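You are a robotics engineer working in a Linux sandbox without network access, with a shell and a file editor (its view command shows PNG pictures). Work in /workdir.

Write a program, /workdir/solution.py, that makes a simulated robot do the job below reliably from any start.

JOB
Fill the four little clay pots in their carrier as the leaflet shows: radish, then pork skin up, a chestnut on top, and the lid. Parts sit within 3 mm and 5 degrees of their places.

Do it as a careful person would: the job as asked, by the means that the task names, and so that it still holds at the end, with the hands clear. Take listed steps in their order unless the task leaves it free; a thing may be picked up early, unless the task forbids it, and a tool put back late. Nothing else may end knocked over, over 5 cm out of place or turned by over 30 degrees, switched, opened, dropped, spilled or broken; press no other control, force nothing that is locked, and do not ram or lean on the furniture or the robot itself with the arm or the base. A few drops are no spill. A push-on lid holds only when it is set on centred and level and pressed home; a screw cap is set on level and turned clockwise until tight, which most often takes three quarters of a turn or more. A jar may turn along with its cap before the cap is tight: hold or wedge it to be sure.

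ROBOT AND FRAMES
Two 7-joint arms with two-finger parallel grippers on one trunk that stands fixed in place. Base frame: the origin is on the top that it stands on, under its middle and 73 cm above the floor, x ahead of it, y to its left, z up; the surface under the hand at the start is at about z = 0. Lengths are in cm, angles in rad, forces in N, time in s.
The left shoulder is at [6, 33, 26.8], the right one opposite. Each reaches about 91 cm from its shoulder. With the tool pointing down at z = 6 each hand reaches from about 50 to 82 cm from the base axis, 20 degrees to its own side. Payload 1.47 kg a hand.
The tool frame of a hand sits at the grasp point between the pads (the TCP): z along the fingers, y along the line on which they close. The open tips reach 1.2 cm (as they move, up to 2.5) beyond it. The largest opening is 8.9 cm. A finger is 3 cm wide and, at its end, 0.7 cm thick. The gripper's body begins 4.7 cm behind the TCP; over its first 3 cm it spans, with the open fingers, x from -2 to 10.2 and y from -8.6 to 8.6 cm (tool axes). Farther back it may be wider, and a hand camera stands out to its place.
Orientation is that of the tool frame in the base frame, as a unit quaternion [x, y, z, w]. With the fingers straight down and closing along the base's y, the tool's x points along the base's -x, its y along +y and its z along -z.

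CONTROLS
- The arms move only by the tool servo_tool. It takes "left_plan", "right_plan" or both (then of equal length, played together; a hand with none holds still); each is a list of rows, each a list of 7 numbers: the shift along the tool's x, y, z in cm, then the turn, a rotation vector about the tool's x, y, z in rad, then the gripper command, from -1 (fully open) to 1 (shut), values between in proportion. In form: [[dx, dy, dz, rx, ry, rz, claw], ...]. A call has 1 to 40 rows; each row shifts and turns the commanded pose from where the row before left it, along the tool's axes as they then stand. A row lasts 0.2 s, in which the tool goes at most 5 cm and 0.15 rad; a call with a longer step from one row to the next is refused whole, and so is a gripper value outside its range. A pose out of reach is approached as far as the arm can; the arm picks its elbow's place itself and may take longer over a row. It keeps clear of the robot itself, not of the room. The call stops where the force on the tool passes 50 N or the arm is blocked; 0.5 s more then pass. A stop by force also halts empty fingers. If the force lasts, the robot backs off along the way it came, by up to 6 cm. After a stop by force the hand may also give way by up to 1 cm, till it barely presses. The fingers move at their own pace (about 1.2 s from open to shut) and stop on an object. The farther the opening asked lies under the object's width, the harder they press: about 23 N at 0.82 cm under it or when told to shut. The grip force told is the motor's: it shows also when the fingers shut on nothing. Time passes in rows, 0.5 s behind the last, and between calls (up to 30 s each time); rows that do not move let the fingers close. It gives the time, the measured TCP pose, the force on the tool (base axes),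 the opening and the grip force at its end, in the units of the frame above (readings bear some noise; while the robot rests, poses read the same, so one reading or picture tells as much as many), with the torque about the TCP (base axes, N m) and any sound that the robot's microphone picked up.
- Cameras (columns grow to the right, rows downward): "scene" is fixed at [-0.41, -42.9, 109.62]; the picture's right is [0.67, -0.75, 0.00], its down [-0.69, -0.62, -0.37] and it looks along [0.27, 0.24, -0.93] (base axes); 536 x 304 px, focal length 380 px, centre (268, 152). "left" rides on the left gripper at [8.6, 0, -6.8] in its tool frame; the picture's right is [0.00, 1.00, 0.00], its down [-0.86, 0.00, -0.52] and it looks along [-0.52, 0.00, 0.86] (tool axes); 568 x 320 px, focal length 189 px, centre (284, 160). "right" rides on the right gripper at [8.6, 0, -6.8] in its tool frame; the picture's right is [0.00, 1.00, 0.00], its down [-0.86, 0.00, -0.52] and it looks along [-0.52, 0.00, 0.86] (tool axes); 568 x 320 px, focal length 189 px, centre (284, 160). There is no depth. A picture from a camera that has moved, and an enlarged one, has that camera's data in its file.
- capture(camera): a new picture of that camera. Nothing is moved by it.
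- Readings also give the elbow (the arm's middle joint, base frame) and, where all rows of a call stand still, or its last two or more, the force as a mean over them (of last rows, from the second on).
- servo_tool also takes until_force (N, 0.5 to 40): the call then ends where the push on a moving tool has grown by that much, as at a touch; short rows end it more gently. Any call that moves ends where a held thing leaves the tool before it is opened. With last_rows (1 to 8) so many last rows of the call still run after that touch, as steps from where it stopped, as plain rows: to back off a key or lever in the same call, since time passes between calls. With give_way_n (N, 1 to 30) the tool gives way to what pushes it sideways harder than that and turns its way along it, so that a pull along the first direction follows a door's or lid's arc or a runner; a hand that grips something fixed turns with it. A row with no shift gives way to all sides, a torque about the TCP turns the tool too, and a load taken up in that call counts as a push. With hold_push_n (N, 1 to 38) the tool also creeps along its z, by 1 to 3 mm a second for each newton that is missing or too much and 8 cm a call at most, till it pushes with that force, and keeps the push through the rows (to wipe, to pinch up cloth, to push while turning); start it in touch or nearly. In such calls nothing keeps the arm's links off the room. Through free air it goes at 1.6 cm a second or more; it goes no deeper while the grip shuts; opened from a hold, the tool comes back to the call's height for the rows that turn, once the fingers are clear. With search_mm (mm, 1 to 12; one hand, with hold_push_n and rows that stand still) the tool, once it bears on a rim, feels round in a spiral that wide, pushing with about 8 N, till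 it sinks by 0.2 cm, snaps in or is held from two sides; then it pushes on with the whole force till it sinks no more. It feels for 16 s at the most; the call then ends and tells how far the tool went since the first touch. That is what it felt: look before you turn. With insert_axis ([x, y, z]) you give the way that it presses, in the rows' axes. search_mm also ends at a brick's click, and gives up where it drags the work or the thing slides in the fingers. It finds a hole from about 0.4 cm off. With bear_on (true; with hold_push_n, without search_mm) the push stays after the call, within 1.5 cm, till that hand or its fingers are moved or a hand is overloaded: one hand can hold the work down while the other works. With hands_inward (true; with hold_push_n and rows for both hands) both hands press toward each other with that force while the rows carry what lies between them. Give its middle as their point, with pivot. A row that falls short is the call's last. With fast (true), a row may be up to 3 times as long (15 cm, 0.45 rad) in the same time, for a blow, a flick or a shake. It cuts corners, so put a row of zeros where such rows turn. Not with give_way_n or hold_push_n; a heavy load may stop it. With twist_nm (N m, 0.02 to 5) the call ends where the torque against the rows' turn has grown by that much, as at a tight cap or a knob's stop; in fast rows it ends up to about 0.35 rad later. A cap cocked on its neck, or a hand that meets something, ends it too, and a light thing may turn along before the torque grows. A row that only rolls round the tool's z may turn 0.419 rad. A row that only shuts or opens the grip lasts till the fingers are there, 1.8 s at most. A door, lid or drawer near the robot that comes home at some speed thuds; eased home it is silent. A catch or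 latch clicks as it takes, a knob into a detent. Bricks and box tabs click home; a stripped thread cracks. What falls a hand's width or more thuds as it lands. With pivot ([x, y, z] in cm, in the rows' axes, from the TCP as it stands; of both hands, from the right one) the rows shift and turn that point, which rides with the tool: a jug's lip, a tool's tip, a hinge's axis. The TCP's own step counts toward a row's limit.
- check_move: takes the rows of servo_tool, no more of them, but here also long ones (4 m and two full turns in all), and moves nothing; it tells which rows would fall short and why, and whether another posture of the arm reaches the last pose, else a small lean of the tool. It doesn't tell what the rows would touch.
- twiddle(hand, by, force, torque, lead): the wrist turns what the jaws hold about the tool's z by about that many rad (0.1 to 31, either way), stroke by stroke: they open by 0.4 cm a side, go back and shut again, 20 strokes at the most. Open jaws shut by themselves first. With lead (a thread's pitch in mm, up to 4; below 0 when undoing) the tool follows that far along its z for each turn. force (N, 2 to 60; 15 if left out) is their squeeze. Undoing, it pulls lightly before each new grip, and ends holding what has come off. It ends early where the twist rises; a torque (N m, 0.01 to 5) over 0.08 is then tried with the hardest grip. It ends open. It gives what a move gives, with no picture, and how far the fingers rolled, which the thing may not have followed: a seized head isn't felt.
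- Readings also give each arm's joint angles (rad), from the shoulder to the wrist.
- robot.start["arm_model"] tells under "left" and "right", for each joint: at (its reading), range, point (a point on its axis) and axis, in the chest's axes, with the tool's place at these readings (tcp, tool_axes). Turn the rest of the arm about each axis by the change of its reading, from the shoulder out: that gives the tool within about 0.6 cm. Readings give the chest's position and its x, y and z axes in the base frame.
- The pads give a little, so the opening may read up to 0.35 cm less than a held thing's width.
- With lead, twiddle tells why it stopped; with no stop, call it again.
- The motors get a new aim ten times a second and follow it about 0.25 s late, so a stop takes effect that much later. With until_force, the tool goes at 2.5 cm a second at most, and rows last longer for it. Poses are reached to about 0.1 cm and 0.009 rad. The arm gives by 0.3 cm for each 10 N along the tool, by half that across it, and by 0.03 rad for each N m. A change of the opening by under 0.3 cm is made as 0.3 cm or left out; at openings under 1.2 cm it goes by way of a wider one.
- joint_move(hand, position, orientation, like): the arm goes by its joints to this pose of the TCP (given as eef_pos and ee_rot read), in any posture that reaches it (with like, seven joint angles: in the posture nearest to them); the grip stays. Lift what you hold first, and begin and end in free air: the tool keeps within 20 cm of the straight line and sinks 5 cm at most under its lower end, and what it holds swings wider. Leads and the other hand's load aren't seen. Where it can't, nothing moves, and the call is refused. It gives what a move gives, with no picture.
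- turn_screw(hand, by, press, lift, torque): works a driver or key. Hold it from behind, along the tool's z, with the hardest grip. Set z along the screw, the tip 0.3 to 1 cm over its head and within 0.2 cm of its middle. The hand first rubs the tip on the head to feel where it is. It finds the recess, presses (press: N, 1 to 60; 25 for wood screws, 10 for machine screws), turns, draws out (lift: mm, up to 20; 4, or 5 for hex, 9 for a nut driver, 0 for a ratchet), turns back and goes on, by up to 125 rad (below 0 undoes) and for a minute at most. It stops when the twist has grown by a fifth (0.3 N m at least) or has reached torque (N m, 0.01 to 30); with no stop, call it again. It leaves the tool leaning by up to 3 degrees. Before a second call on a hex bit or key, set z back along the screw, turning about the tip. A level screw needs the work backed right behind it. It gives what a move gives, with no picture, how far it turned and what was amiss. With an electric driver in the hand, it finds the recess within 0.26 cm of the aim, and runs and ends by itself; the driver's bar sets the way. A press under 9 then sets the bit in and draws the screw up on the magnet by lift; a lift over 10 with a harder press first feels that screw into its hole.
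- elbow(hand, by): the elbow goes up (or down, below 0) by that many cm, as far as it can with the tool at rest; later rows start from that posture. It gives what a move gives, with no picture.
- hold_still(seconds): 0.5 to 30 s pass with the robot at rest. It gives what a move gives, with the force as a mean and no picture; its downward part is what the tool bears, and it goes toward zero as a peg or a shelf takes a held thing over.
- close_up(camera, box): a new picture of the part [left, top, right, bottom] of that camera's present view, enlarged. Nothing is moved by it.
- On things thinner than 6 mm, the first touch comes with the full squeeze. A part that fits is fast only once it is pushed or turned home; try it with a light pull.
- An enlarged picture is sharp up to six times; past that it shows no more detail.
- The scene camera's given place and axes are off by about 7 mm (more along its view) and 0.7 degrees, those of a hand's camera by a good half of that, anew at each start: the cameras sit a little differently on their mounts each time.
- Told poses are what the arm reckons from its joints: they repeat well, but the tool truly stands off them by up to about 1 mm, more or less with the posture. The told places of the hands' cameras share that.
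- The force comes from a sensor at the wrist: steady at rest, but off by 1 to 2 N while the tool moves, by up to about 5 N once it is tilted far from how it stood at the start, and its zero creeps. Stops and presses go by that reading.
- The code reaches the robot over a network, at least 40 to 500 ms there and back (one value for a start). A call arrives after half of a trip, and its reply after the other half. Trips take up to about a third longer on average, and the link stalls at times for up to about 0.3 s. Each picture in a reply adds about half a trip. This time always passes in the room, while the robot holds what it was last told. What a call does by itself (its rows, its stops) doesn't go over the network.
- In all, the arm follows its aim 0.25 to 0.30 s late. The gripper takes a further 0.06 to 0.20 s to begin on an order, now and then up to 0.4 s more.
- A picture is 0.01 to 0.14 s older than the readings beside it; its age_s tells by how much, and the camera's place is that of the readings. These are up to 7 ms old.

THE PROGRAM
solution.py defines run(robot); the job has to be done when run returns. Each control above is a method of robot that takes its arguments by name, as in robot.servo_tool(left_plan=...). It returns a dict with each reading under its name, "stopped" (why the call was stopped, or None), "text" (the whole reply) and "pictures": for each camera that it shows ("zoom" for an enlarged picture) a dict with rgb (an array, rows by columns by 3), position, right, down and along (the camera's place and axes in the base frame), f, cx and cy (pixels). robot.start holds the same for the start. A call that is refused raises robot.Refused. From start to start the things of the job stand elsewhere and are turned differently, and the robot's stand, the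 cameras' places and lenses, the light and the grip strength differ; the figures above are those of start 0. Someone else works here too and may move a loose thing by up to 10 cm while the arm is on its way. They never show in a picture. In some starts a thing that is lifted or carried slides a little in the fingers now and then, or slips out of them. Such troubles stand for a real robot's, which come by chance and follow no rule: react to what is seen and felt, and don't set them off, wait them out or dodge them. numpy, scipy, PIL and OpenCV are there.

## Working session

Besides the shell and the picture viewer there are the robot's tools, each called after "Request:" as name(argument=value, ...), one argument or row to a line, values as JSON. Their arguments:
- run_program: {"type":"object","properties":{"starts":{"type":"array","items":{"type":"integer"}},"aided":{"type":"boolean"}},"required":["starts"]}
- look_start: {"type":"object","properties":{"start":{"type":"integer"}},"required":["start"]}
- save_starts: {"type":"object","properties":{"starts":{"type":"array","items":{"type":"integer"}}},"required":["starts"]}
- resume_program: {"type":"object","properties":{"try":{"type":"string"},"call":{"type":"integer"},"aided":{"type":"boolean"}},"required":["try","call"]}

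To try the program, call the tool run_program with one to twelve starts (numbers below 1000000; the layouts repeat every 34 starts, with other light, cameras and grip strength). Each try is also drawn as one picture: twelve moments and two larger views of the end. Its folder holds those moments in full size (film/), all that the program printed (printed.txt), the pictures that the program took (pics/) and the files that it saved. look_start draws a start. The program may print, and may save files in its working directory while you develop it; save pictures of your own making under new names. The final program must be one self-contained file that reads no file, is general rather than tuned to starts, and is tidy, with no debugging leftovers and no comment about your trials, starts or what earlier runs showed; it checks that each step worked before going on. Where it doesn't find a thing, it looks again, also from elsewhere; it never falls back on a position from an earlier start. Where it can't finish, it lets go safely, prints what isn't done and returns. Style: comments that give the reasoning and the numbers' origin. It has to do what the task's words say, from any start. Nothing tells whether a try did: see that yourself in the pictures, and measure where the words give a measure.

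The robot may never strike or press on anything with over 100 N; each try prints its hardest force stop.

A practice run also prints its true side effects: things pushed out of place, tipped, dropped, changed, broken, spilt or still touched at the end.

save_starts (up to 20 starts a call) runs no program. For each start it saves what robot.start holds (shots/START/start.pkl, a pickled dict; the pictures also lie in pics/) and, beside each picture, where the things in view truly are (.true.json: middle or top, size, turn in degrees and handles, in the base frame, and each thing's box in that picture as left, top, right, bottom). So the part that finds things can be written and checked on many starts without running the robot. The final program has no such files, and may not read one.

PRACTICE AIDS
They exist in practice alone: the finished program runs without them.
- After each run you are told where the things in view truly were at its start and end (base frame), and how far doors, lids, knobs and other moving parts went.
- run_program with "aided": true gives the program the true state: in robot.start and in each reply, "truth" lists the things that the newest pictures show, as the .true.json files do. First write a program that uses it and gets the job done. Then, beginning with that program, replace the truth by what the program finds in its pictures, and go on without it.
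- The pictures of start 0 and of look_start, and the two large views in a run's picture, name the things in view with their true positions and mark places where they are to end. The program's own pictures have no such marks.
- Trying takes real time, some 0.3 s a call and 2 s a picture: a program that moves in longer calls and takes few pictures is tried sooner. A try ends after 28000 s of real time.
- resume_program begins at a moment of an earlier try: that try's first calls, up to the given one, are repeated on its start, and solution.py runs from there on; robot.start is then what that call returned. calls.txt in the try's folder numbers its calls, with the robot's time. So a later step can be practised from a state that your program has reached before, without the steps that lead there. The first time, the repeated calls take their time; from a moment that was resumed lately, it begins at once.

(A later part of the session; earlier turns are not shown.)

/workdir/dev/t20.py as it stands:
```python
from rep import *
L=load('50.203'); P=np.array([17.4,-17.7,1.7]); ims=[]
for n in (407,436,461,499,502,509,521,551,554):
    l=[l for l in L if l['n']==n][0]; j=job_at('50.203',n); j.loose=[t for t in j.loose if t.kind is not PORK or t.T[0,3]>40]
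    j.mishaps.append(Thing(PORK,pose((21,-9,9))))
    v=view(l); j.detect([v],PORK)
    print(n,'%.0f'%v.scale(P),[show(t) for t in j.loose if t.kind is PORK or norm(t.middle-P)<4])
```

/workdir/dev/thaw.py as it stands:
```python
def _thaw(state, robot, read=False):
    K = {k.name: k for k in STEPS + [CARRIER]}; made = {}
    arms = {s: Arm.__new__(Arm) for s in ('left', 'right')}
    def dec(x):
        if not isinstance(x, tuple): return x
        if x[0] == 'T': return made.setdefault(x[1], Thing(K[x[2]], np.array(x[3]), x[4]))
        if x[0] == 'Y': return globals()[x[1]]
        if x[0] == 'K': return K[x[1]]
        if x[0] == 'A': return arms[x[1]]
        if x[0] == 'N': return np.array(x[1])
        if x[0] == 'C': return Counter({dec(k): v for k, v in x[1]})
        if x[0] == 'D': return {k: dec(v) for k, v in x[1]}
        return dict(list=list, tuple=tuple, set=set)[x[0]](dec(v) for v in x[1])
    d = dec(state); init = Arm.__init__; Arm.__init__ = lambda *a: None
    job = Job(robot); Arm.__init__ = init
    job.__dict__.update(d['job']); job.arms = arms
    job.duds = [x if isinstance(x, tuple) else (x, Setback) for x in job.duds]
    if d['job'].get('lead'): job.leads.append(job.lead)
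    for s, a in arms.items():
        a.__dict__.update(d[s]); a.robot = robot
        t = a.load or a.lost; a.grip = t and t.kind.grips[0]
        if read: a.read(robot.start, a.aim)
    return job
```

```bash
cd /workdir/dev; sed -n 1,520p src/d_job.py
```

```text
# ---------------------------------------------------------------- the job

# Ways to look at a thing: (pitch of the hand, angle of the line of sight from the fingers' axis).
# The fingers hide what lies beyond 0.6, and the picture ends at -0.16.
FROM_ABOVE = [(-0.3, 0.33), (0, 0.25), (0.3, 0.25)]
ASLANT = [(0, 0.54), (0.3, 0.45), (-0.3, 0.58)]
HEADINGS = np.arange(24) * PI / 12

# Where an arm looks for parts: ahead of the carrier's middle, and out to the arm's own side.
LOOKOUTS = [(10, 20), (-7, 30), (8, 42), (-12, 10), (14, 0), (-10, -12), (8, -25)]

# Leaning farther than this, the hand's housing or its camera would come down on the top.
LEANS = -1.05, 0.6

# Both arms reach this place with ease.
BETWEEN_ARMS = np.array([32.0, 0, 0])

# The job allows 0.3 and 5 degrees; the pictures measure to about 0.08 and 1 degree.  Pork is left
# alone longer, as pushing it may move the radish too; a lid that is seated is central anyway.
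SHIFT_LIMITS = {POT: 0.2, RADISH: 0.17, PORK: 0.2, CHESTNUT: 0.17, LID: 0.27}
TURN_LIMIT, TILT_LIMIT = np.radians(3.0), np.radians(3.3)


class Job:
    def __init__(self, robot):
        self.robot = robot
        self.arms = {side: Arm(robot, side) for side in ("left", "right")}
        self.arm = self.arms["right"]
        self.carrier = None
        self.leaflet = None                     # the middle of its foot
        self.loose = []                         # the parts that are not in place
        self.stacks = [[] for _ in RECESSES]    # those that are, from the pot up
        self.unchecked = []                     # recesses whose top part has to be looked at
        self.measured = set()                   # (side, recess) where that arm knows the pot
        self.corrections = Counter()            # by (kind, recess, parts in its stack)
        self.duds = []                          # (loose part, the kind of setback that it gave)
        self.mishaps = []                       # parts as they were last seen before going astray
        self.leads = []                         # those of them that have yet to be followed up
        self.lifted = {}                        # recess: the food for whose sake its pot is out
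        self.origin = None                      # the hand's pose when it took its load
        self.doubt = False                      # whether the carrier may have been moved
        self.alarms = set()                     # (kind, recess) for which that was thought before
        self.kind = POT                         # what is being put in
        self.swap_arms = False                  # whether the less handy arm has to do it
        # A picture that shows nothing of use can leave a fit without data: that is a setback too.
        self.setbacks = Setback, robot.Refused, ValueError, cv2.error

    # ---- what is where

    def things(self):
        placed = list(itertools.chain(*self.stacks))
        return [self.carrier] * bool(self.carrier) + placed + self.loose

    def terrain(self, without=()):
        # Till the leaflet has been found, the hands only go back, away from it.
        leaflet = (90, 0) if self.leaflet is None else self.leaflet
        return Terrain([t for t in self.things() if t not in without], leaflet,
                       [arm.shoulder for arm in self.arms.values()] + [(0, 0)])

    def masks(self, views, thing):
        others = self.things() + ([self.arm.carried()] if self.arm.load else [])
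        return [view.free_of(others, thing) for view in views]

    def surface(self, places, views):
        """Height of what a thing would lie on at these places: top, tray, carrier or recess."""
        around = np.zeros(len(places))
        for view in views:
            pixels = view.project(places[:, None] * (1, 1, 0) + ring(2.7, TRAY, 8))
            around = np.maximum(around, sample(view.colours["tray"], pixels).mean(1))
        local = apply(inverse(self.carrier.T), places)[:, :2]
        sunk = norm(local[:, None] - RECESSES[:, :2]).min(1) < 2.0
        return np.where(abs(local).max(1) < 10.6, 2.0 - sunk, TRAY * (around > 0.35))

    def target(self, kind, recess):
        """Where a part belongs.  A pot has 0.27 of play in its recess: the lid has to follow
        it, and the food goes halfway, so that it is central to both."""
        T = self.carrier.T @ pose(RECESSES[recess])
        if kind is not POT:
            T[:2, 3] += (self.stacks[recess][0].T - T)[:2, 3] * (1 if kind is LID else 0.5)
        T[2, 3] = kind.seat
        return T

    def waiting(self, kind):
        """The recesses where this kind of part comes next."""
        return [i for i, stack in enumerate(self.stacks) if len(stack) == STEPS.index(kind)]

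    def next_kind(self):
        return next((kind for kind in STEPS if self.waiting(kind)), None)

    def among_pots(self, thing):
        """Whether food lies on the carrier, but not in a pot."""
        return thing.kind in FOOD \
            and abs(apply(inverse(self.carrier.T), thing.middle)[:2]).max() < 11.5 \
            and all(norm(thing.middle[:2] - s[0].middle[:2]) > 3.5 for s in self.stacks if s)

    def recheck(self, recesses):
        self.unchecked += [i for i in recesses if self.stacks[i] and i not in self.unchecked]

    def lose(self, thing):
        self.mishaps.append(thing)
        self.leads.append(thing)

    def failures(self, thing, *reasons):
        """How often nothing came of a part as it lies now: in all, or for these reasons."""
        return sum(dud.kind is thing.kind and apart(dud.T, thing.T) < 1.5
                   for dud, reason in self.duds if reason in reasons or not reasons)

    def whim(self, thing):
        """A source of small random costs, so that after a failure another way comes first."""
        random, failures = np.random.default_rng(len(self.duds)), self.failures(thing)
        return lambda: failures * random.random()

    def astray(self, thing):
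        """Whether a part lies where one of its kind may have fallen."""
        return any(m.kind is thing.kind and apart(m.T, thing.T) < 18 for m in self.mishaps)

    # ---- looking

    def camera_poses(self, point, ways, distance, headings=None):
        """Hand poses that see the point from this far, the handiest first."""
        arm, terrain, cloud, found = self.arm, self.terrain(), hand_skin(8.9), []
        if headings is None:
            headings = np.r_[heading_of(arm.aim), HEADINGS]
        for (rank, (pitch, angle)), heading in itertools.product(enumerate(ways), headings):
            R = pointing(heading, pitch)
            sight = np.array([-np.sin(angle), 0, np.cos(angle)])
            for back in (0, 3, 6, 10):
                T = pose(point - R @ (arm.eye[:3, 3] + (distance + back) * sight), R)
                if arm.reaches(T) and not arm.cramp(T) \
                        and terrain.overlap(T, cloud, 1.4, RIM) < -GAP:
                    line = point - np.arange(5, distance)[:, None] * (R @ sight)
                    hidden = (terrain.under(line, 0.2) > line[:, 2]).any()
                    swing = abs(arm.twist(T) - arm.present_twist())
                    found.append((swing + 2 * rank + back / 3 + 3 * hidden, T))
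                    break
        return cheapest_first(found)

    def view_from(self, poses, point=None, radius=None):
        """A list of one picture, from the first of these poses that works; else an empty one."""
        if self.arm.travel([[T] for T in poses], self.terrain()) is None:
            return []
        if self.arm.opening < 8.9:
            self.arm.jaws(8.9)
        return [self.arm.snap(point, radius)]

    def look(self, thing, *ways_in_turn, spare=1.0, distance=13):
        """Enlarged pictures of a thing, one for each list of ways."""
        kind, views = thing.kind, []
        for ways in ways_in_turn:
            views += self.view_from(self.camera_poses(thing.middle, ways, distance + kind.radius),
                                    thing.middle, norm(kind.points - kind.middle).max() + spare)
        if not views:
            raise OutOfReach(f"found no way to look at the {kind.name}")
        return views

    def wide_view(self, point, distance=38):
        ways = [(-0.3, 0.4), (0, 0.4), (0.3, 0.4)]
        return self.view_from(self.camera_poses(np.r_[point[:2], 0], ways, distance))

    def fit_carrier(self, views):
        masks = self.masks(views, self.carrier)
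        return fit(self.carrier, views, masks, ON_A_SURFACE, (0.6, 0.4, 0.3))

    def carrier_stays(self, views):
        """In place, 0.55 to 0.9 of the outline of carrier and pots lies on edges in the
        pictures; a centimetre or more away, 0.2 to 0.4 of it does."""
        seen = [fit(thing, views, self.masks(views, thing), IN_PLACE, (0.3, 0.15))
                for thing in [self.carrier] + [stack[0] for stack in self.stacks if stack]]
        print("stays %.2f" % (sum(t.score * t.extent for t in seen) / max(sum(t.extent for t in seen), 1)))  # DBG
        return sum((thing.score - 0.47) * thing.extent for thing in seen) > 0

    def spot_carrier(self, views, centre, yaw):
        """Searches these pictures for the carrier, within 25 cm and 45 degrees of a guess."""
        probes = carrier_probes([bool(stack) for stack in self.stacks])
        far, near = np.arange(-25, 25, 0.7), np.arange(-1, 1.1, 0.25)
        wide = grid(centre[0] + far[abs(far) < 16], centre[1] + far, yaw + np.arange(-6, 7) * 0.12)
        (x, y, yaw), _ = best_placing(views, probes, wide)
        (x, y, yaw), value = best_placing(views, probes, grid(x + near, y + near, yaw + near / 10))
        print("carrier", np.round([x, y, np.degrees(yaw), value], 2))  # DBG
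        if value > 0.6:
            self.move_carrier(pose((x, y, 0), about_z(yaw)))
            self.move_carrier(self.fit_carrier(views).T)
        return value > 0.6

    def check_carrier(self):
        """Finds the carrier, wherever it may have been moved to, and measures it anew."""
        old, views = self.carrier.T, []
        for aside in (0, 12, -12):
            views += self.wide_view(old[:2, 3] + (0, aside))
            if not views:
                continue
            if self.carrier_stays(views) or self.spot_carrier(views, old[:2, 3], yaw_of(old)):
                self.detect(views)
                seen = self.fit_carrier(self.look(self.carrier, FROM_ABOVE, ASLANT))
                print("carrier anew", show(seen), "moved %.2f" % apart(seen.T, old))  # DBG
                moved = apart(seen.T, old) > 0.1 or abs(wrap(yaw_of(seen.T) - yaw_of(old))) > 0.01
                self.move_carrier(seen.T if moved else old)
                self.measured.clear()
                self.recheck(range(4) if moved else ())
                self.doubt = seen.score < 0.4
                if not self.doubt:
                    return
        raise Setback("the carrier is not in sight")

    def move_carrier(self, T):
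        """What stands in the carrier moves with it."""
        T = pose(T[:3, 3] * (1, 1, 0), about_z(yaw_of(T)))
        for thing in itertools.chain(*self.stacks):
            thing.T = T @ inverse(self.carrier.T) @ thing.T
        self.carrier = Thing(CARRIER, T)

    def spot_leaflet(self, views):
        """From above the fingers hide its ends, so it is also looked at from the front."""
        x, y = self.carrier.T[:2, 3]
        for aside in (-8, 8):
            point = np.array([x + 20, y + aside, 0])
            poses = self.camera_poses(point, [(0.5, 0.25), (0.3, 0.3)], 42, (0.1, -0.2, 0.4))
            views = views + self.view_from(poses)
        near = grid(np.arange(x + 8, x + 40, 0.4), np.arange(y - 25, y + 25, 0.5), (0,))
        (x, y, _), value = best_placing(views, leaflet_probes(), near)
        print("leaflet", np.round([x, y, value], 2))  # DBG
        found = value > 1.55    # the true place scores 2 or more, its best rival 1.5
        if found:
            self.leaflet = (x, y)
        return found

    def detect(self, views, wanted=None):
        """Brings the list of loose parts up to date, as far as these pictures show them."""
        if not views:
            return
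        x, y = self.leaflet
        places = grid(np.arange(-8, x + WALL, 0.5), np.arange(y - 65, y + 60, 0.5), (0,))
        places = places[(places[:, 0] < x - 1) | (abs(places[:, 1] - y) > LEAFLET_HALF + 1)]
        masks = [view.free.copy() for view in views]
        leaflet = on_leaflet((-LEAFLET_HALF, LEAFLET_HALF), (0, LEAFLET_TOP)) + (x, y, 0)
        for view, free in zip(views, masks):
            view.paint(free, leaflet, 0.8)
            for thing in itertools.chain(*self.stacks):
                view.paint(free, apply(thing.T, thing.kind.points), 0.2)
        found = []
        for kind in STEPS:
            if all(len(stack) > STEPS.index(kind) for stack in self.stacks):
                continue
            attitudes = [about_z(yaw_of(self.carrier.T))]
            if kind is wanted and any(m.kind is kind for m in self.mishaps):    # on its side, too
                attitudes += [about_z(k * PI / 4) @ turn((PI / 2, 0, 0)) for k in range(4)]
            hint, colour = np.zeros(len(places), bool), kind.colour_at(attitudes[-1])
            for view, free in zip(views, masks):
                pixels = view.project(places + kind.middle + (0, 0, TRAY))
                hint |= view.sees(pixels, free) & (sample(view.colours[colour], pixels) > 0.6)
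            spots = places[hint]
            if len(spots) == 0:
                continue
            spots[:, 2] = self.surface(spots, views)
            for rank, R in enumerate(attitudes):
                origins = spots - R @ kind.middle * (1, 1, 0) - (0, 0, (kind.points @ R[2]).min())
                values = match_views(kind, R, origins, views, masks)[0] - 0.1 * bool(rank)
                while values.max() > 0.4:
                    k = values.argmax()
                    found.append(Thing(kind, pose(origins[k], R), values[k]))
                    values[norm(spots - spots[k]) < 1.5 * kind.radius] = 0
        kept, steps = [], (-0.7, 0, 0.7)
        for old in self.loose:
            clear = [np.minimum(a, b) for a, b in zip(masks, self.masks(views, old))]
            near = old.T[:3, 3] + grid(steps, steps, (0,))
            values, shown = match_views(old.kind, old.T[:3, :3], near, views, clear)
            if shown.min() < 0.8:
                kept.append(old)
            elif values.max() > 0.4:
                old.score = (old.score + values.max()) / 2
                kept.append(old)
            elif self.promise(old) > 1.05:
                self.mishaps.append(old)        # someone has moved it

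        def rank(thing):
            """Big parts explain their pixels first: a bit of a lid looks much like pork."""
            return thing.score + 0.1 * thing.kind.radius + 0.15 * (thing in kept) \
                + 0.25 * (thing.kind is wanted)

        self.loose = []
        pots = [stack[0] for stack in self.stacks if stack]
        for thing in sorted(kept + found, key=rank, reverse=True):
            if any(apart(thing.T, t.T) < 0.75 * (thing.kind.radius + t.kind.radius)
                   for t in self.loose + pots):
                continue
            value, _ = match_views(thing.kind, thing.T[:3, :3], thing.T[None, :3, 3], views, masks)
            if thing in kept or value[0] > 0.4:
                self.loose.append(thing)
                for view, free in zip(views, masks):
                    view.paint(free, apply(thing.T, thing.kind.points), 0.3)

    def lookouts(self):
        side = np.sign(self.arm.shoulder[1])
        return self.carrier.T[:2, 3] + np.array(LOOKOUTS) * (1, side)

    # ---- getting ready

    def park(self):
        """The arm swings out and back: only then is its shoulder's housing clear of the work."""
        terrain = self.terrain()
        if not any([self.arm.stand_aside(bearing, terrain) for bearing in (1.2, 2.2)]):
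            raise Setback(f"could not park the {self.arm.side} arm")

    def take_arm(self, side):
        old, new = self.arm, self.arms[side]
        if new is not old:
            self.park()
            self.arm = new
            # Each arm reckons its place up to 1 mm off, so each goes by its own measurement.
            if old.saw_carrier is not None and new.saw_carrier is not None:
                bias = new.saw_carrier - old.saw_carrier
                self.move_carrier(pose(bias * (norm(bias) < 0.3)) @ self.carrier.T)

    def find_station(self):
        """The hands go up and back, where nothing stands, and the left one looks ahead."""
        for arm in (self.arms["right"], self.arms["left"]):
            x, y, _ = arm.aim[:3, 3]
            arm.back_off(pose((min(x, 38), y, 33), arm.aim[:3, :3]))
        self.take_arm("left")
        views = []
        for y in (-5, -17, 10):
            self.arm.wood = None
            poses = self.camera_poses(np.array([30, y, 0]), [(-0.2, 0.4)], 42, (0.1, 0.5))
            views += self.view_from(poses)
            # Of the carrier's four equal turns, the leaflet's has the ears running left to right.
            if views and self.spot_carrier(views, (30, y), -PI / 2) and self.spot_leaflet(views):
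                return self.detect(views)
        raise Setback("the carrier and the leaflet are not in sight")

    def calibrate(self):
        """Six looks at the empty carrier, from three sides and two heights, off its middle."""
        arm, views = self.arm, []
        if arm.wood is None:
            self.detect(self.wide_view(self.carrier.T[:2, 3] + (0, -10)))
        centre = self.carrier.T[:3, 3] + (0, 0, 2)
        stations = [(1.3, 30, 0.5, 8), (3.1, 30, 0.35, -8), (4.9, 30, 0.5, 7),
                    (4.9, 22, 0.4, -5), (3.1, 22, 0.45, 5), (1.3, 22, 0.4, -5)]
        for twist, distance, angle, aside in stations[::1 if arm.present_twist() < PI else -1]:
            heading = arm.bearing(centre) + twist
            point = centre + about_z(heading) @ (0, aside, 0)
            headings = heading + np.array([0, 0.5, -0.5])
            poses = self.camera_poses(point, [(0, angle)], distance, headings)
            views += self.view_from(poses, centre, 10)
        if len(views) < 4:
            raise Setback("could not get round the carrier")
        mount, T, share = fit_mount(views, self.carrier)
        print("mount", arm.side, np.round(mount, 4), np.round(T[:2, 3], 2), np.degrees(yaw_of(T)), share)  # DBG
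        if share < 0.85:
            self.doubt = True
            raise Setback("the pictures of the carrier do not agree")
        arm.mount, arm.saw_carrier = mount, T[:3, 3]
        self.move_carrier(T)
        self.detect([view for spot in self.lookouts()[:2] for view in self.wide_view(spot, 40)])

    # ---- taking a part

    def promise(self, thing):
        """Other people's things can look like a part, but lie far out, and not on a tray."""
        likely = self.astray(thing) or (abs(thing.T[2, 3] - TRAY) < 0.25) == (thing.kind in FOOD)
        return thing.score - 0.004 * apart(thing.T, self.carrier.T) + 0.5 * likely \
            - 0.08 * self.failures(thing) - 0.32 * self.failures(thing, Mistaken)

    def choose(self, kind):
        """Of as many likely parts as are still needed, the nearest that has given least trouble."""
        found = sorted((t for t in self.loose if t.kind is kind), key=self.promise, reverse=True)
        found = [t for t in found[:len(self.waiting(kind))]
                 if self.promise(t) > min(0.8, self.promise(found[0]) - 0.01)]
        return min(found, default=None,
                   key=lambda t: (self.failures(t), apart(t.T, self.carrier.T)))

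    def find_part(self, kind):
        """A loose part of this kind as it lies now; looks all round if none is likely."""
        guess, centre = self.choose(kind), self.carrier.T[:2, 3]
        views = self.wide_view(centre if guess is None else (centre + guess.T[:2, 3]) / 2, 34)
        if not (views and self.carrier_stays(views)):
            self.check_carrier()
        self.detect(views)
        for spot in self.lookouts():
            guess = self.choose(kind)
            if guess and self.promise(guess) > 0.8:
                break
            self.detect(self.wide_view(spot, 30), kind)
        guess = self.choose(kind)
        if guess is None or self.promise(guess) < 0.8:
            for mishap in self.mishaps[::-1]:
                if mishap.kind is kind and self.failures(mishap) < 2:
                    self.duds.append((mishap, None))
                    self.leads.append(mishap)
                    raise Setback(f"a {kind.name} is still lost")
        if guess is None:
            raise OutOfReach(f"no {kind.name} is in sight")
        return guess

    def examine(self, guess):
        """The exact pose of a loose part, and the close pictures that show it."""
        kind = guess.kind
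        if tilt_of(guess.T) > 0.12 or self.among_pots(guess):
            self.lose(guess)
            raise Setback(f"the {kind.name} does not stand upright in the open")
        # An unlikely one may lie among tall things of other people: the hand keeps well above it.
        unlikely = self.promise(guess) < 0.8
        views = self.look(guess, FROM_ABOVE, ASLANT, spare=2.2 if kind is CHESTNUT else 1,
                          distance=25 if unlikely else 13)
        thing = locate(guess, views, self.masks(views, guess))
        print("examine", show(guess), show(thing))  # DBG
        self.loose.remove(guess)
        floor = self.surface(thing.T[None, :3, 3], views)[0]
        colour = match_views(kind, thing.T[:3, :3], thing.T[None, :3, 3], views)[0][0]
        print("   skin %.2f" % skin_side(thing, views) if kind is PORK else "  ", "match %.2f floor %.2f" % (colour, thing.T[2, 3] - floor))  # DBG
        # A flat look-alike fits only by sinking into the top.
        genuine = thing.score > kind.sure + 0.05 * unlikely and colour > 0.55 \
            and thing.T[2, 3] > -0.22
        if not genuine or kind is PORK and skin_side(thing, views) < 0:
            if self.promise(guess) > 1.05 \
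                    or self.astray(guess) and not self.failures(guess, Mistaken):
                self.lose(guess)
            raise Mistaken(f"the {kind.name} does not lie as it seemed to")
        if abs(thing.T[2, 3] - floor) < 0.25:
            thing.T[2, 3] = floor
        self.loose.append(thing)
        return thing, views

    def room(self, T, width, terrain, floor=0.0):
        """The widest margin that the hand keeps all round at this pose; 0 if it does not fit."""
        margins = (1.4, 0.6, 0.2) if self.arm.reaches(T) else ()
        return next((m for m in margins if terrain.overlap(T, hand_skin(width), m, floor) < 0), 0)

    def set_downs(self, held, target, terrain, twist):
        """(cost, hand pose) for each way to put a thing, held like this, on its target."""
        arm, kind, found = self.arm, held.kind, []
        if kind.period:
            turns = np.arange(0, 2 * PI - 0.1, kind.period)
        else:
            headings = np.r_[HEADINGS, arm.bearing(target[:3, 3]) + twist]
            turns = headings - heading_of(inverse(held.T)) - yaw_of(target)
        for angle in turns:
            T = target @ pose(R=about_z(angle)) @ inverse(held.T)
            room = self.room(T, kind.grips[0].release, terrain)
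            if room:
                found.append((0.5 * abs(arm.twist(T) - twist) + 0.3 / room + arm.strain(T), T))
        return found

    def grasps(self, thing, views=(), recess=None):
        """Ways (above, round it) to take an upright thing, best first.
        With a recess, only such that it can then be put in its place there."""
        arm, kind, grip, found = self.arm, thing.kind, thing.kind.grips[0], []
        stacked = [t for stack in self.stacks for t in stack if apart(t.T, thing.T) < 1.5]
        terrain = self.terrain([thing] + stacked)
        if recess is not None:
            target = self.target(kind, recess)
            at_target = self.terrain([thing] + self.stacks[recess])
        whim = self.whim(thing)
        # Leaning the fingers takes the wrist out from the arm's foot.  A pot's bore allows little.
        for pitch in (0, 0.12, -0.12) if kind in FOOD else (0, 0.3, -0.3, 0.55, -0.55):
            for yaw in grip.yaws:
                hold = grip.hold(yaw, pitch)
                T = thing.T @ hold
                room = self.room(T, grip.opening, terrain)
                if not room:
                    continue
                cost = 0.3 * abs(arm.twist(T) - arm.present_twist()) + 0.3 / room + arm.strain(T) \
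                    + abs(pitch) * (14 if kind in FOOD else 6) + whim()
                if recess is not None:
                    held = Thing(kind, inverse(hold))
                    ways = self.set_downs(held, target, at_target, arm.twist(T))
                    if not ways:
                        continue
                    cost += min(cost for cost, _ in ways)
                if kind is POT:
                    cost += abs(wrap(np.radians(yaw), PI))
                if kind is CHESTNUT:    # the tips go below the tray's rim: best along the tray
                    corners = apply(T, grid((-2, 2), (-3.3, 3.3), (2,)))
                    cost -= 3 * np.mean([sample(view.colours["tray"], view.project(corners))
                                         for view in views])
                rise = pose(thing.T[:3, 2] * (kind.height - grip.touch + grip.depth + 3.3))
                found.append((cost, [rise @ T, T]))
            if len(found) >= 4 and min(cost for cost, _ in found) < 2.5:
                break
        return cheapest_first(found)

    def seize(self, thing, grip, ways):
        """Shuts the fingers on a thing.  Gives it as it sits in the tool frame."""
        arm, kind = self.arm, thing.kind
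        arm.opening = grip.opening
        way = arm.travel(ways, self.terrain())
        if way is None:
            raise OutOfReach(f"found no way to take the {kind.name}")
        hover, grasp = way
        if abs(arm.width - grip.opening) > 0.3:
            arm.jaws(grip.opening)
        if arm.feel(grasp, 0.5, 3):
            short, back = norm(arm.T[:3, 3] - grasp[:3, 3]), (hover - grasp)[:3, 3]
            print("touch at pick", np.round(arm.T[:3, 3] - grasp[:3, 3], 2))  # DBG
            if short > 0.45:
                arm.back_off(hover)
                raise Setback(f"the fingers met something on their way to the {kind.name}")
            arm.straight(pose(back * (short + 0.12) / norm(back)) @ grasp)    # a rim: grip higher
        taken = arm.grasp(grip)
        print("gripped", kind.name, arm.width, arm.pinch, "at", np.round(arm.T[:3, 3], 2))  # DBG
        load = Thing(kind, inverse(arm.T) @ thing.T, thing.score)
        across = apply(load.T, kind.solids[0])[:, 1]
        load.T[1, 3] -= (across.min() + across.max()) / 2       # the jaws centre it
        if not (taken and self.sees_load(load)):
            arm.jaws(grip.opening)
            arm.back_off(hover)
            raise Setback(f"the fingers did not get hold of the {kind.name}")
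        return load

    def pick(self, thing, grip, ways):
        self.arm.load, self.origin = self.seize(thing, grip, ways), self.arm.aim
        self.loose.remove(thing)
        self.leads = [lead for lead in self.leads if lead is not thing]

    def sees_load(self, load):
        """Whether the part sits between the pads as it should."""
        arm = self.arm
        guess = Thing(load.kind, arm.T @ load.T)
        view = arm.snap(guess.middle, 4.5 if load.kind in FOOD else 6)
```

```bash
cd /workdir/dev; sed -n 520,1047p src/d_job.py
```

```text
        view = arm.snap(guess.middle, 4.5 if load.kind in FOOD else 6)
        seen = fit(guess, [view], [view.free], (0.5, 0.03, 0.5, 0.01, 0.15, 0.05),
                   (0.3, 0.2, 0.12, 0.1), arm.T[:3, :3])
        print("held", load.kind.name, np.round((seen.middle - guess.middle) @ arm.T[:3, :3], 2), "score %.2f" % seen.score)  # DBG
        return seen.score > 0.2 and norm(seen.middle - guess.middle) < 0.7

    # ---- setting it down

    def put(self, recess):
        arm, kind = self.arm, self.arm.load.kind
        stack, target = self.stacks[recess], self.target(kind, recess)
        top = max([CARRIER.height] + [t.T[2, 3] + t.kind.height for t in stack])
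        poses, ways = self.set_downs(arm.load, target, self.terrain(stack), arm.present_twist()), []
        for T in cheapest_first(poses):
            tips = apply(T, hand_skin(round(arm.grip.width, 1)))[:, 2].min()
            # Round a radish the fingers get only 0.8 into the pot, so it drops the rest, flat.
            end = raised(T, top - 0.7 - tips) if kind is RADISH else T
            ways.append([raised(T, top + GAP - kind.seat), end,
                         raised(T, max(top, kind.seat + kind.height) + 1 - tips)])
        way = arm.travel(ways, self.terrain())
        if way is None:
            raise OutOfReach(f"found no way to bring the {kind.name} to its place")
        hover, end, clear = way
        if (kind, recess) not in self.alarms and not self.carrier_stays([arm.snap()]):
            self.alarms.add((kind, recess))
            self.doubt = True
            raise Setback("the carrier is not where it was")
        # Food is let go 1 mm up, so as not to shove what it lies on; clay goes on till it bears.
        height, step = (0.1, 0.25) if kind in FOOD else (-0.5, 0.12)
        touched = arm.feel(raised(end, height), step, 3)
        print("touch", touched, np.round(arm.T[:3, 3] - end[:3, 3], 2))  # DBG
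        if arm.T[2, 3] > end[2, 3] + 1.0:
            # Round food it may be the fingers that bear on the pot.  Clay has slid in the grip
            # and stands on something: it is safer let go than lifted again.
            self.doubt = True
            if kind in FOOD:
                arm.straight(hover)
            else:
                arm.lost, arm.load = arm.carried(), None
            raise Setback(f"the {kind.name} met something on its way down")
        off = (end - arm.T)[:3, 3] * (1, 1, 0)
        if not touched and 0.08 < norm(off) < 0.3:      # the arm may stop 0.15 beside its aim
            arm.play([pose(off) @ arm.aim])
            print("nudge %.3f %.3f" % (norm(off), apart(end, arm.T)))  # DBG
        arm.load = None
        self.register(Thing(kind, target))
        arm.jaws(arm.grip.release)
        arm.back_off(clear)

    def put_back(self):
        """Sets the load down where it came from, or, failing that, right below."""
        arm = self.arm
        origin, self.origin = self.origin, None
        if origin is not None and arm.travel([[raised(origin, 2.5), origin]], self.terrain()):
            arm.feel(raised(origin, -0.3), 0.15, 3)
        else:
            foot = apply(arm.T @ arm.load.T, arm.load.kind.points)[:, 2].min()
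            arm.feel(raised(arm.aim, -foot - 0.3), 0.2, 3)
        thing, arm.load = arm.carried(), None
        self.register(thing)
        self.mishaps.append(thing)
        arm.jaws(arm.grip.release)

    def register(self, thing):
        """Notes a part that has been let go: in its place if it is near one, else as loose."""
        for recess in self.waiting(thing.kind):
            if apart(thing.T, self.target(thing.kind, recess)) < 1.5:
                self.stacks[recess].append(thing)
                return self.unchecked.append(recess)
        self.loose.append(thing)

    @contextmanager
    def loosened(self, thing):
        """A part counts as loose while it is taken from its place; if that fails, it stays."""
        self.loose.append(thing)
        try:
            yield
        finally:
            if thing in self.loose:
                self.loose.remove(thing)
                self.register(thing)

    def after_slip(self):
        """The part has to be found, and may have jolted what was near."""
        arm = self.arm
        lost, arm.lost = arm.lost, None
        near = [i for i in range(4) if apart(lost.T, self.target(POT, i)) < 9]
        self.measured -= set(itertools.product(self.arms, near))
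        self.recheck(near)
        self.lose(lost)
        arm.jaws(arm.grip.release)      # shut fingers could hook a pot's wall
        arm.back_off(raised(arm.aim, 7))

    # ---- a part that has gone astray

    def look_round(self, point, radius):
        """Enlarged pictures from above and from three sides."""
        arm, distance = self.arm, 14 + radius / 2
        views = self.view_from(self.camera_poses(point, FROM_ABOVE, distance), point, radius)
        for twist in (1.1, PI, 2 * PI - 1.1)[::1 if arm.present_twist() < PI else -1]:
            headings = arm.bearing(point) + twist + np.array([0, 0.4, -0.4])
            poses = self.camera_poses(point, ASLANT, distance, headings)
            views += self.view_from(poses, point, radius)
        if len(views) < 2:
            raise OutOfReach("found no way to look round a lost part")
        return views

    def search(self, lead):
        """The part as it lies now, in whatever attitude, if it is near where it was last seen."""
        kind, known = lead.kind, [t for t in self.loose if apart(t.T, lead.T) > 1.5]
        self.loose = list(known)
        self.detect(self.wide_view(lead.middle, 28), kind)
        news = [t for t in self.loose if apart(t.T, lead.T) < 18
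                and not any(old.kind is t.kind and apart(old.T, t.T) < 2 for old in known)]
        self.loose = [t for t in self.loose if t not in news]       # they may be bits of it
        hints = sorted((t for t in news if t.kind is kind), key=lambda t: -t.score)[:2]
        terrain = self.terrain()
        for hint, spread in [(t, 3) for t in hints] + [(lead, 7)]:
            point = hint.middle
            point[2] = terrain.under(point, 2.0).clip(0, 7) + kind.middle[2]
            views = self.look_round(point, spread + kind.radius)
            masks = [view.free.copy() for view in views]
            for (view, free), other in itertools.product(zip(views, masks), self.loose):
                view.paint(free, apply(other.T, other.kind.points), 0.4)
            guesses = candidates(kind, point, spread, views, masks, terrain)
            thing = locate_toppled(guesses, views, self.things())
            print("search", show(hint), show(thing), thing.extent)  # DBG
            if thing.score > kind.sure - 0.2:
                views += self.look(thing, ASLANT, FROM_ABOVE)
                thing = locate_toppled([thing] + guesses[:4], views, self.things())
                print("closer", show(thing), thing.extent)  # DBG
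            if thing.score > kind.sure - 0.08:
                self.loose = [t for t in self.loose if norm(t.middle - thing.middle) > kind.radius]
                return thing
        return None

    def grabs(self, thing):
        """A grip and its ways to take a thing however it lies, such that it can be stood up."""
        arm, kind, terrain, found = self.arm, thing.kind, self.terrain([thing]), []
        whim = self.whim(thing)
        floor = min(apply(thing.T, kind.points)[:, 2].min(), TRAY)      # it may lie on a tray
        for grip in kind.grips:
            frame, yaws = thing.T, grip.yaws
            if kind is CHESTNUT:    # nearly a ball: the jaws may close on it along any level line
                frame, yaws = pose(thing.middle - (0, 0, 0.8)), range(0, 360, 15)
            # Near the top, leaning pads only reach a thing with their lower part.
            for yaw, pitch, aside, deeper in itertools.product(
                    yaws, np.radians(range(-180, 180, 10)), (0, 0.8, -0.8), (0, 0.7)):
                T = frame @ grip.hold(yaw, pitch, aside, deeper)
                if T[2, 2] > -0.45 or abs(T[2, 1]) > 0.6 \
                        or not self.room(T, grip.opening, terrain, floor + 0.1):
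                    continue
                room = min(self.room(T @ pose((0, 0, -back)), grip.opening, terrain)
                           for back in (0, 3, 7))
                if room:
                    hold = inverse(thing.T) @ T
                    lean = upright_lean(inverse(hold))
                    tilt_left = tilt_of(pointing(0, np.clip(lean, *LEANS)) @ hold[:3, :3].T)
                    cost = 4 * tilt_left + 0.5 * abs(lean) + np.arccos(-T[2, 2]) \
                        + 2 * abs(T[2, 1]) + abs(aside) - deeper + 0.3 / room + arm.strain(T)
                    found.append((cost + whim(), (grip, hold)))
        sound = (entry for entry in cheapest_first(found) if goes_round(kind, *entry))
        sound = list(itertools.islice(sound, 40))
        if not sound:
            raise NoRoom(f"the fingers find no room round the {kind.name}")
        best = sound[0][0]
        return best, [[thing.T @ hold @ pose((0, 0, -7)), thing.T @ hold]
                      for grip, hold in sound if grip is best]

    def bare_spots(self, thing, near):
        """Places for a thing where the pictures show nothing else than the top, 2.5 all round it.
        They lie within 28 of the carrier's line, to keep the hand off other people's things."""
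        arm, y, radius = self.arm, self.carrier.T[1, 3], thing.kind.radius + 2.5
        places = grid(np.arange(14, self.leaflet[0] - 12), np.arange(y - 28, y + 28), (0,))
        terrain = self.terrain([thing])
        places = places[terrain.under(places, radius) == 0]
        # The arm leans its hand best about 38 from the shoulder, and needs room for it.
        # What rolls in among the robot's feet may be out of its reach.
        costs = norm(places - near) + 2 * abs(norm((places - arm.shoulder)[:, :2]) - 38) \
            + 3 * sum(terrain.under(places, margin).clip(0, 8) for margin in (7.0, 11.0)) \
            + 3 * np.maximum(26 - places[:, 0], 0)
        places = places[np.argsort(costs)]
        discs = places[:, None] + np.vstack([ring(k * radius / 5, 0, 16) for k in range(1, 6)])
        bare, seen = np.zeros((2, len(places)), bool)
        for _ in range(3 if len(places) else 0):
            for view in self.wide_view(places[np.argmin(seen)], 30):
                others = np.ones_like(view.free)
                view.paint(others, apply(thing.T, thing.kind.points), 0.4)
                pixels = view.project(discs)
                tone = norm(sample(view.tones, pixels) * TONE_WEIGHTS * (1, 1, 0.3))
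                bare |= ((tone * sample(others, pixels) < 0.2) & view.sees(pixels)).mean(1) > 0.95
                seen |= view.sees(pixels).all(1)
            if bare.any():
                return places[bare][::3][:12]
        raise OutOfReach("found no bare place on the top")

    def set_aside(self, thing, grip, ways, near):
        """Sets a part on the bare top, as nearly upright as the hand can lean.  It falls onto
        its foot from there; one that lay upside down has to be taken a second time."""
        arm, kind = self.arm, thing.kind
        spots = self.bare_spots(thing, near)
        self.pick(thing, grip, ways)
        wanted, terrain, found = upright_lean(arm.load.T), self.terrain(), []
        print("aside", show(thing), "pitch %.2f" % wanted, spots[0])  # DBG
        for (rank, spot), heading, share in itertools.product(
                enumerate(spots), HEADINGS[::2], (1, 0.7)):
            R = pointing(heading, share * np.clip(wanted, *LEANS))
            T = pose(spot - R @ arm.load.middle, R)
            T = raised(T, -apply(T, arm.cloud())[:, 2].min())
            way = [raised(T, 3), raised(T, 0.1), raised(T, 0.5) @ pose((0, 0, -7))]
            if all(self.room(stop, grip.opening, terrain) > 0.2 for stop in way):
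                cost = 0.3 * abs(arm.twist(T) - arm.present_twist()) + arm.strain(way[2]) \
                    + 0.1 * rank + 8 * (1 - share) * abs(wanted)
                found.append((cost, way))
        way = arm.travel(cheapest_first(found), terrain)
        if way is None:
            raise OutOfReach(f"found no way to set the {kind.name} down")
        arm.feel(way[1], 0.2, 3)
        thing, arm.load = arm.carried(), None
        self.loose.append(thing)
        self.lose(thing)
        arm.jaws(grip.opening)
        arm.back_off(way[2])

    def lift_out(self, thing):
        """Makes room round a part among the pots: the nearest one goes aside with its filling."""
        recess = min((i for i in range(4) if self.stacks[i]),
                     key=lambda i: apart(self.stacks[i][0].T, thing.T) + 0.3 * len(self.stacks[i]))
        pot = self.stacks[recess][0]
        print("LIFT", recess, show(pot))  # DBG
        ways = self.grasps(pot)
        self.stacks[recess], self.lifted[recess] = [], thing.kind
        self.unchecked = [i for i in self.unchecked if i != recess]
        self.measured.clear()
        self.corrections.clear()
        with self.loosened(pot):
            self.set_aside(pot, POT.grips[0], ways, pot.T[:3, 3])

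    def refill(self, recess):
        """A pot that was lifted out is back.  Only the top of its filling is in question."""
        last = self.lifted.pop(recess)
        self.stacks[recess] += [Thing(kind, self.target(kind, recess))
                                for kind in FOOD[:FOOD.index(last)]]
        self.recheck([recess])
        self.finds(last, recess)

    def finds(self, kind, recess):
        """Looks whether such a part lies on top of a stack, and if so notes it there."""
        stack = self.stacks[recess]
        stack.append(Thing(kind, self.target(kind, recess)))
        try:
            thing, _, _ = self.inspect(recess)
        finally:
            stack.pop()
        print("finds", show(thing) if thing else None)  # DBG
        if thing:
            stack.append(thing)
            self.recheck([recess])
        return bool(thing)

    def retrieve(self):
        """Finds a lost part, and sees to it that it stands upright where it can be taken."""
        lead = self.leads[-1]
        places = [(apart(lead.T, self.target(POT, i)), i) for i in self.waiting(lead.kind)]
        with suppress(Setback):     # it may hide the pot that it lies on
            if any(self.finds(lead.kind, i) for distance, i in sorted(places) if distance < 8):
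                return self.leads.pop()
        thing = self.search(lead)
        self.leads.pop()
        if thing is None:
            return
        self.loose.append(thing)
        # A tilt is measured to 0.1 at worst; a smaller one counts where it has led astray before.
        tilted = tilt_of(thing.T) > (0.04 if self.failures(thing, Mistaken) else 0.12)
        if not tilted and thing.T[2, 3] < CARRIER.height + 0.3:
            thing.T = pose(thing.T[:3, 3], about_z(yaw_of(thing.T)))
            if not self.among_pots(thing):
                return
        self.lose(thing)        # till it is in the hand
        try:
            self.set_aside(thing, *self.grabs(thing), thing.T[:3, 3])
        except Setback as setback:
            self.duds.append((thing, type(setback)))
            if not (isinstance(setback, NoRoom) and self.among_pots(thing)):
                raise
            self.lift_out(thing)

    # ---- checking and correcting

    def measure_pot(self, recess, views, least):
        old = self.stacks[recess][0]
        pot = refit_pot(old, views, self.masks(views, old))
        print("pot", show(old), show(pot))  # DBG
        if pot.score > least:
            old.T = pot.T
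            self.measured.add((self.arm.side, recess))
        return pot.score > least

    def look_into(self, recess):
        views = self.look(Thing(POT, raised(self.stacks[recess][0].T, 2)), FROM_ABOVE, spare=0)
        if not self.measure_pot(recess, views, 0.5):
            self.doubt = True
            raise Setback("a pot is not where it was")
        return views

    def inspect(self, recess):
        """The top part of a stack as it really lies (None if it is not there), whether it is
        seated, and the pictures."""
        guess = self.stacks[recess][-1]
        kind = guess.kind
        if kind in FOOD:
            views = self.look_into(recess)
            thing = refit(guess, views, self.masks(views, guess), IN_A_POT, wide=True)
            print("raw", show(thing))  # DBG
            # One picture tells the distance badly: go along the line of sight to the known height.
            sight = apply(thing.T, (0, 0, kind.height)) - views[0].camera[:3, 3]
            thing.T[:3, 3] += sight * (kind.seat - thing.T[2, 3]) / sight[2]
            absent = looks_red(thing, views[0]) != (kind is PORK)   # then it is what lies below
        else:
            views = self.look(guess, ASLANT, FROM_ABOVE)
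            thing = refit(guess, views, self.masks(views, guess), ANY_WAY)
            # An open pot's rim looks like a lid that sits 0.3 to 0.5 too low.
            absent = kind is LID and thing.T[2, 3] < kind.seat - 0.17
        if absent or thing.score < kind.sure - 0.1:
            print("missing", show(thing), absent)  # DBG
            return None, False, views
        level = tilt_of(thing.T) < TILT_LIMIT and abs(thing.T[2, 3] - kind.seat) < 0.25
        if kind is LID and level:
            self.measure_pot(recess, views, 0.65)       # little shows of it: only a good fit counts
        return thing, level, views

    def askew(self, recess):
        """Whether a pot should be set right, since all else is built on it.  Two tries will do."""
        stack, target = self.stacks[recess], self.target(POT, recess)
        limit = 0.18 if stack[-1].kind is LID else 0.13
        print("potoff %d %.2f %.1f" % (len(stack), apart(stack[0].T, target), np.degrees(stack[0].turn_to(target))))  # DBG
        return self.corrections[POT, recess, len(stack)] < 2 and (
            apart(stack[0].T, target) > limit or abs(stack[0].turn_to(target)) > np.radians(2))

    def align(self, recess):
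        """Turns and slides a pot in its recess, with all that is in it."""
        arm, stack, grip = self.arm, self.stacks[recess], POT.grips[0]
        pot, target = stack[0], self.target(POT, recess)
        self.corrections[POT, recess, len(stack)] += 1
        load = self.seize(pot, grip, self.grasps(pot))
        goal = pose(np.r_[target[:2, 3], pot.T[2, 3]], about_z(pot.turn_to(target)) @ pot.T[:3, :3])
        try:
            arm.feel(goal @ inverse(load.T), 0.05, 8)
        finally:
            moved = arm.T @ load.T @ inverse(pot.T)
            for thing in stack:
                thing.T = moved @ thing.T
            print("ALIGN", show(pot), np.round((pot.T - goal)[:3, 3], 2), "%.1f" % np.degrees(pot.turn_to(goal)))  # DBG
            arm.jaws(grip.release)
            arm.back_off(raised(arm.aim, 5))

    def drag(self, thing, target):
        """Open fingers cannot get round radish or pork in the pot, but shut ones can push on
        its top with 4 N and slide it along."""
        arm, kind = self.arm, thing.kind
        terrain = self.terrain()
        tip = apply(thing.T, (0, 0, kind.height + 2.45))
        poses = [pose(tip, pointing(heading)) for heading in np.r_[heading_of(arm.aim), HEADINGS]]
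        poses = [T for T in poses if abs(arm.twist(T) - PI) < PI - 0.6 and not arm.cramp(T)]
        arm.opening = 0
        way = arm.travel([[raised(T, 11.5 - tip[2]), T] for T in poses], terrain)
        if way is None:
            raise OutOfReach(f"found no way to push the {kind.name}")
        hover, contact = way
        arm.jaws(0)
        if not arm.feel(raised(contact, 0.5), 0.5, 3) and arm.feel(raised(contact, -0.4), 0.08, 2):
            start, shift = arm.aim, (target - thing.T)[:3, 3] * (1, 1, 0)
            shift *= 1 + 0.09 / max(norm(shift), 0.15)      # arm and pads give by about 1 mm
            angle = thing.turn_to(target)
            shares = np.clip(np.arange(-2, 9) / 6, 0, 1)     # at rest first, till the push is there
            arm.play([pose(start[:3, 3] + s * shift, about_z(s * angle) @ start[:3, :3])
                      for s in shares], hold_push_n=4)
        arm.back_off(raised(arm.aim, hover[2, 3] - arm.aim[2, 3]))

    def settle(self, recess):
        """Measures the top part of a stack, and accepts it or corrects it."""
        stack = self.stacks[recess]
        kind = stack[-1].kind
        thing, level, views = self.inspect(recess)
        if thing is None:
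            self.unchecked.remove(recess)
            self.lose(stack.pop())
            raise Setback(f"the {kind.name} is not in its place")
        stack[-1] = thing
        if level and self.askew(recess):
            return self.align(recess)
        target, tries = self.target(kind, recess), (kind, recess, len(stack))
        homes = [self.target(POT, recess), stack[0].T][kind is LID:]
        shift, angle = max(apart(thing.T, home) for home in homes), abs(thing.turn_to(target))
        toppled = kind is CHESTNUT and thing.score < 0.82   # upright, it scores 0.9 or more
        good = level and not toppled and shift < SHIFT_LIMITS[kind] and angle < TURN_LIMIT
        print("placed", show(thing), "shift %.2f yaw %.1f" % (shift, np.degrees(angle)), "" if good else "CORRECT")  # DBG
        if good or self.corrections[tries] >= 5:
            if not good:
                print(f"A {kind.name} stays {shift:.2f} cm and {angle:.3f} rad off its place.")
            self.unchecked.remove(recess)
            self.measured.add((self.arm.side, recess))
            if recess in self.lifted:
                self.refill(recess)
            return
        self.corrections[tries] += 1
        if kind in (RADISH, PORK):
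            return self.drag(thing, target)
        self.unchecked.remove(recess)
        with self.loosened(stack.pop()):
            if toppled:
                return self.set_aside(thing, kind.grips[0], self.grasps(thing), thing.T[:3, 3])
            self.pick(thing, kind.grips[0], self.grasps(thing, views, recess))
        self.put(recess)

    # ---- the whole

    def bring(self, thing, views):
        """Puts a loose part in its place; or, after failures, to where that will be easier."""
        kind, grip = thing.kind, thing.kind.grips[0]
        # The farthest recess first, so that nothing has to be carried past finished work.
        recesses = sorted(self.waiting(kind), key=lambda i: -apart(self.target(kind, i), thing.T))
        for recess in recesses:
            ways = self.grasps(thing, views, recess)
            if ways:
                break
        if self.failures(thing, OutOfReach, NoRoom) > 2 * bool(ways):   # an arm hands it on
            ways = self.grasps(thing, views)
            self.set_aside(thing, *((grip, ways) if ways else self.grabs(thing)), BETWEEN_ARMS)
        elif self.failures(thing, Setback) > 1:                         # its usual grip fails
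            self.set_aside(thing, *self.grabs(thing), thing.T[:3, 3])
        else:
            self.pick(thing, grip, ways)
            self.put(recess)

    def place(self, kind):
        guess = self.find_part(kind)
        for recess in self.waiting(kind):
            if kind is not POT and (self.arm.side, recess) not in self.measured:
                self.look_into(recess)
                self.recheck([recess] * bool(self.askew(recess)))
        if self.unchecked:
            return
        try:
            self.bring(*self.examine(guess))
        except Setback as setback:
            self.duds.append((guess, type(setback)))
            raise

    def take_handy_arm(self):
        """Pots and radish lie to the left, the rest to the right."""
        self.take_arm("left" if (self.kind in (POT, RADISH)) != self.swap_arms else "right")

    def step(self):
        """Does the most urgent thing.  False when there is nothing left to do."""
        fresh = [arm for arm in self.arms.values() if arm.saw_carrier is None]
        if self.arm.lost:
            self.after_slip()
        elif self.arm.load:
            self.put_back()
        elif self.leaflet is None:
            self.find_station()
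        elif self.doubt:
            self.check_carrier()
        elif fresh:
            self.take_arm(fresh[0].side)
            self.calibrate()
        elif self.leads:
            self.take_handy_arm()
            self.retrieve()
        elif self.unchecked:
            self.take_handy_arm()
            self.settle(self.unchecked[0])
        elif self.next_kind():
            self.kind = self.next_kind()
            print("==", self.kind.name, self.robot.n, self.robot.time)  # DBG
            self.take_handy_arm()
            self.place(self.kind)
        else:
            return False
        return True

    def progress(self):
        return sum(map(len, self.stacks)) - len(self.unchecked)

    def work(self):
        """Goes on till all is done, or till 45 steps have been taken with no part gained."""
        best, steps = 0, 0
        while steps < 45:
            try:
                if not self.step():
                    return
            except self.setbacks as setback:
                print("SETBACK", self.robot.n, end=" ")  # DBG
                __import__("traceback").print_exc(file=__import__("sys").stdout) if not isinstance(setback, Setback) else 0  # DBG
                print("Trying again:", setback)
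                self.swap_arms ^= isinstance(setback, OutOfReach)
            steps += 1
            if self.progress() > best:
                best, steps, self.swap_arms = self.progress(), 0, False

    def leave(self):
        """Sets down what is still held and takes the hand away."""
        for action in (self.put_back, self.put_back, self.park):
            try:
                if self.arm.load or action == self.park:
                    action()
            except self.setbacks as setback:
                print("Held up:", setback)

    def report(self):
        done = [len(stack) - (i in self.unchecked) for i, stack in enumerate(self.stacks)]
        for level, kind in enumerate(STEPS):
            missing = sum(count <= level for count in done)
            if missing:
                print(f"Not done: {missing} of the 4 places still lack their {kind.name}.")
        if self.progress() == 4 * len(STEPS):
            print("All four pots are filled and lidded.")
        print("done", [len(s) for s in self.stacks], "time", self.robot.time)  # DBG


def run(robot):
    job = Job(robot)
    try:
        job.work()
    finally:
        job.leave()
        job.report()
```

```bash
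cd /workdir/dev; cat rep.py | head -80; cat smoke.py | head -40; cat src/*.py > sol.py; python3 t20.py
```

```text
import sys,pickle,glob,numpy as np,cv2
sys.path.insert(0,'/workdir/dev')
from sol import *
def load(run):
    run=str(run).split('.'); run=glob.glob('/workdir/runs/%03d_start%s'%(int(run[0]),run[1] if len(run)>1 else '*'))[0]
    L=pickle.load(open(run+'/log.pkl','rb'))
    F=sorted([f for f in glob.glob(run+'/pics/*.png') if '/000_' not in f],key=lambda f:int(f.split('/')[-1].split('_')[0]))
    if len(F)!=len(L): print('pictures',len(F),'logged',len(L))
    for l,f in zip(L,F[-len(L):]): l['file']=f
    return L
K={k.name:k for k in STEPS+[CARRIER]}
def view(l,mount=None):
    pic=dict(l['pic'],rgb=cv2.imread(l['file'])[...,::-1].copy())
    v=View(pic,l['mount'] if mount is None else mount,l['wood'],[apply(l['T'],b) for b in hand_bodies(l['width'])[:6]]); v.rgb=pic['rgb']; return v
def things(l): return [Thing(K[n],T,s) for n,T,s in l['things']]
def draw(v,ts,im=None,col=(0,255,0),mask=True,free=None):
    if im is None:
        im=v.rgb[...,::-1].copy()
        if mask: im[cv2.morphologyEx(v.free,cv2.MORPH_GRADIENT,np.ones((2,2)))>0]=(255,128,0)
    for t in ts:
        if v.local(t.middle)[2]<1: continue
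        p,n,i=outline(t.kind,t.T,v,v.free if free is None else free)
        if len(p)==0: continue
        for u in v.project(apply(t.T,p)): cv2.circle(im,(int(round(u[0])),int(round(u[1]))),int(v.focal>200),col,-1)
    return im
def tile(ims,cols,sc=1):
    ims=[cv2.resize(i,None,fx=sc,fy=sc,interpolation=cv2.INTER_AREA) for i in ims]
    while len(ims)%cols: ims.append(ims[0]*0)
    cv2.imwrite('/workdir/dev/img/t.png',np.vstack([np.hstack(ims[i:i+cols]) for i in range(0,len(ims),cols)]))
def show(t): return '%s(%.2f,%.2f,%.2f|%.0f t%.0f s%.2f)' % (t.kind.name, *t.T[:3, 3], np.degrees(yaw_of(t.T)), np.degrees(tilt_of(t.T)), t.score)
class Fake:
    class Refused(Exception): pass
    def __init__(s,start): s.start=pickle.load(open('/workdir/shots/%d/start.pkl'%(start%34),'rb')); s.n=0; s.time=0
exec(open('/workdir/dev/thaw.py').read())
def job_at(run,n):
    r,st=str(run).split('.'); S=pickle.load(open(glob.glob('/workdir/runs/%03d_start%s'%(int(r),st))[0]+'/states.pkl','rb'))
    return _thaw(S[max(k for k in S if k<=n)],Fake(int(st)))
if __name__=='__main__':
    # rep.py run cols scale n1 n2 ... : pictures with the model as it stood at the next picture
    L=load(sys.argv[1]); ims=[]
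    for n in sys.argv[4:]:
        i=min(range(len(L)),key=lambda i:abs(L[i]['n']-int(n))); l=L[i]; v=view(l); nx=L[min(i+2,len(L)-1)]
        ts=things(nx)
        if l['load']: ts.append(Thing(K[l['load'][0]],l['T']@l['load'][1]))
        im=draw(v,ts); cv2.putText(im,str(l['n']),(3,16),0,0.6,(0,255,255),2); ims.append(im)
    tile(ims,int(sys.argv[2]),float(sys.argv[3]))
import pickle,runpy
g=runpy.run_path('/workdir/solution.py')
class R:
    class Refused(Exception): pass
    start=pickle.load(open('/workdir/shots/0/start.pkl','rb'))
j=g['Job'](R()); pickle.dumps(g['_freeze'](j)) if '_freeze' in g else 0; print('ok')
407 8 ['pork(47.00,-29.95,0.48|-85 t0 s0.87)', 'pork(47.50,-22.95,0.48|-85 t0 s0.86)', 'pork(-8.00,-22.95,0.00|-85 t0 s0.43)']
436 6 ['pork(47.00,-29.95,0.48|-85 t0 s0.90)', 'pork(47.50,-22.95,0.48|-85 t0 s0.86)']
461 6 ['pork(47.00,-29.95,0.48|-85 t0 s0.90)', 'pork(-9.29,-23.45,1.66|90 t90 s0.49)', 'pork(-9.29,-10.95,1.66|90 t90 s0.44)']
499 6 ['pork(17.58,-17.37,1.66|135 t90 s0.55)']
502 8 ['pork(21.00,-71.45,0.00|-85 t0 s0.57)', 'pork(15.00,-71.45,0.00|-85 t0 s0.55)', 'pork(16.58,-16.54,1.66|45 t90 s0.49)']
509 7 []
521 7 []
551 6 ['pork(17.00,-16.16,1.66|0 t90 s0.45)']
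554 6 ['chestnut(18.00,-18.45,0.00|-85 t0 s0.53)']
```

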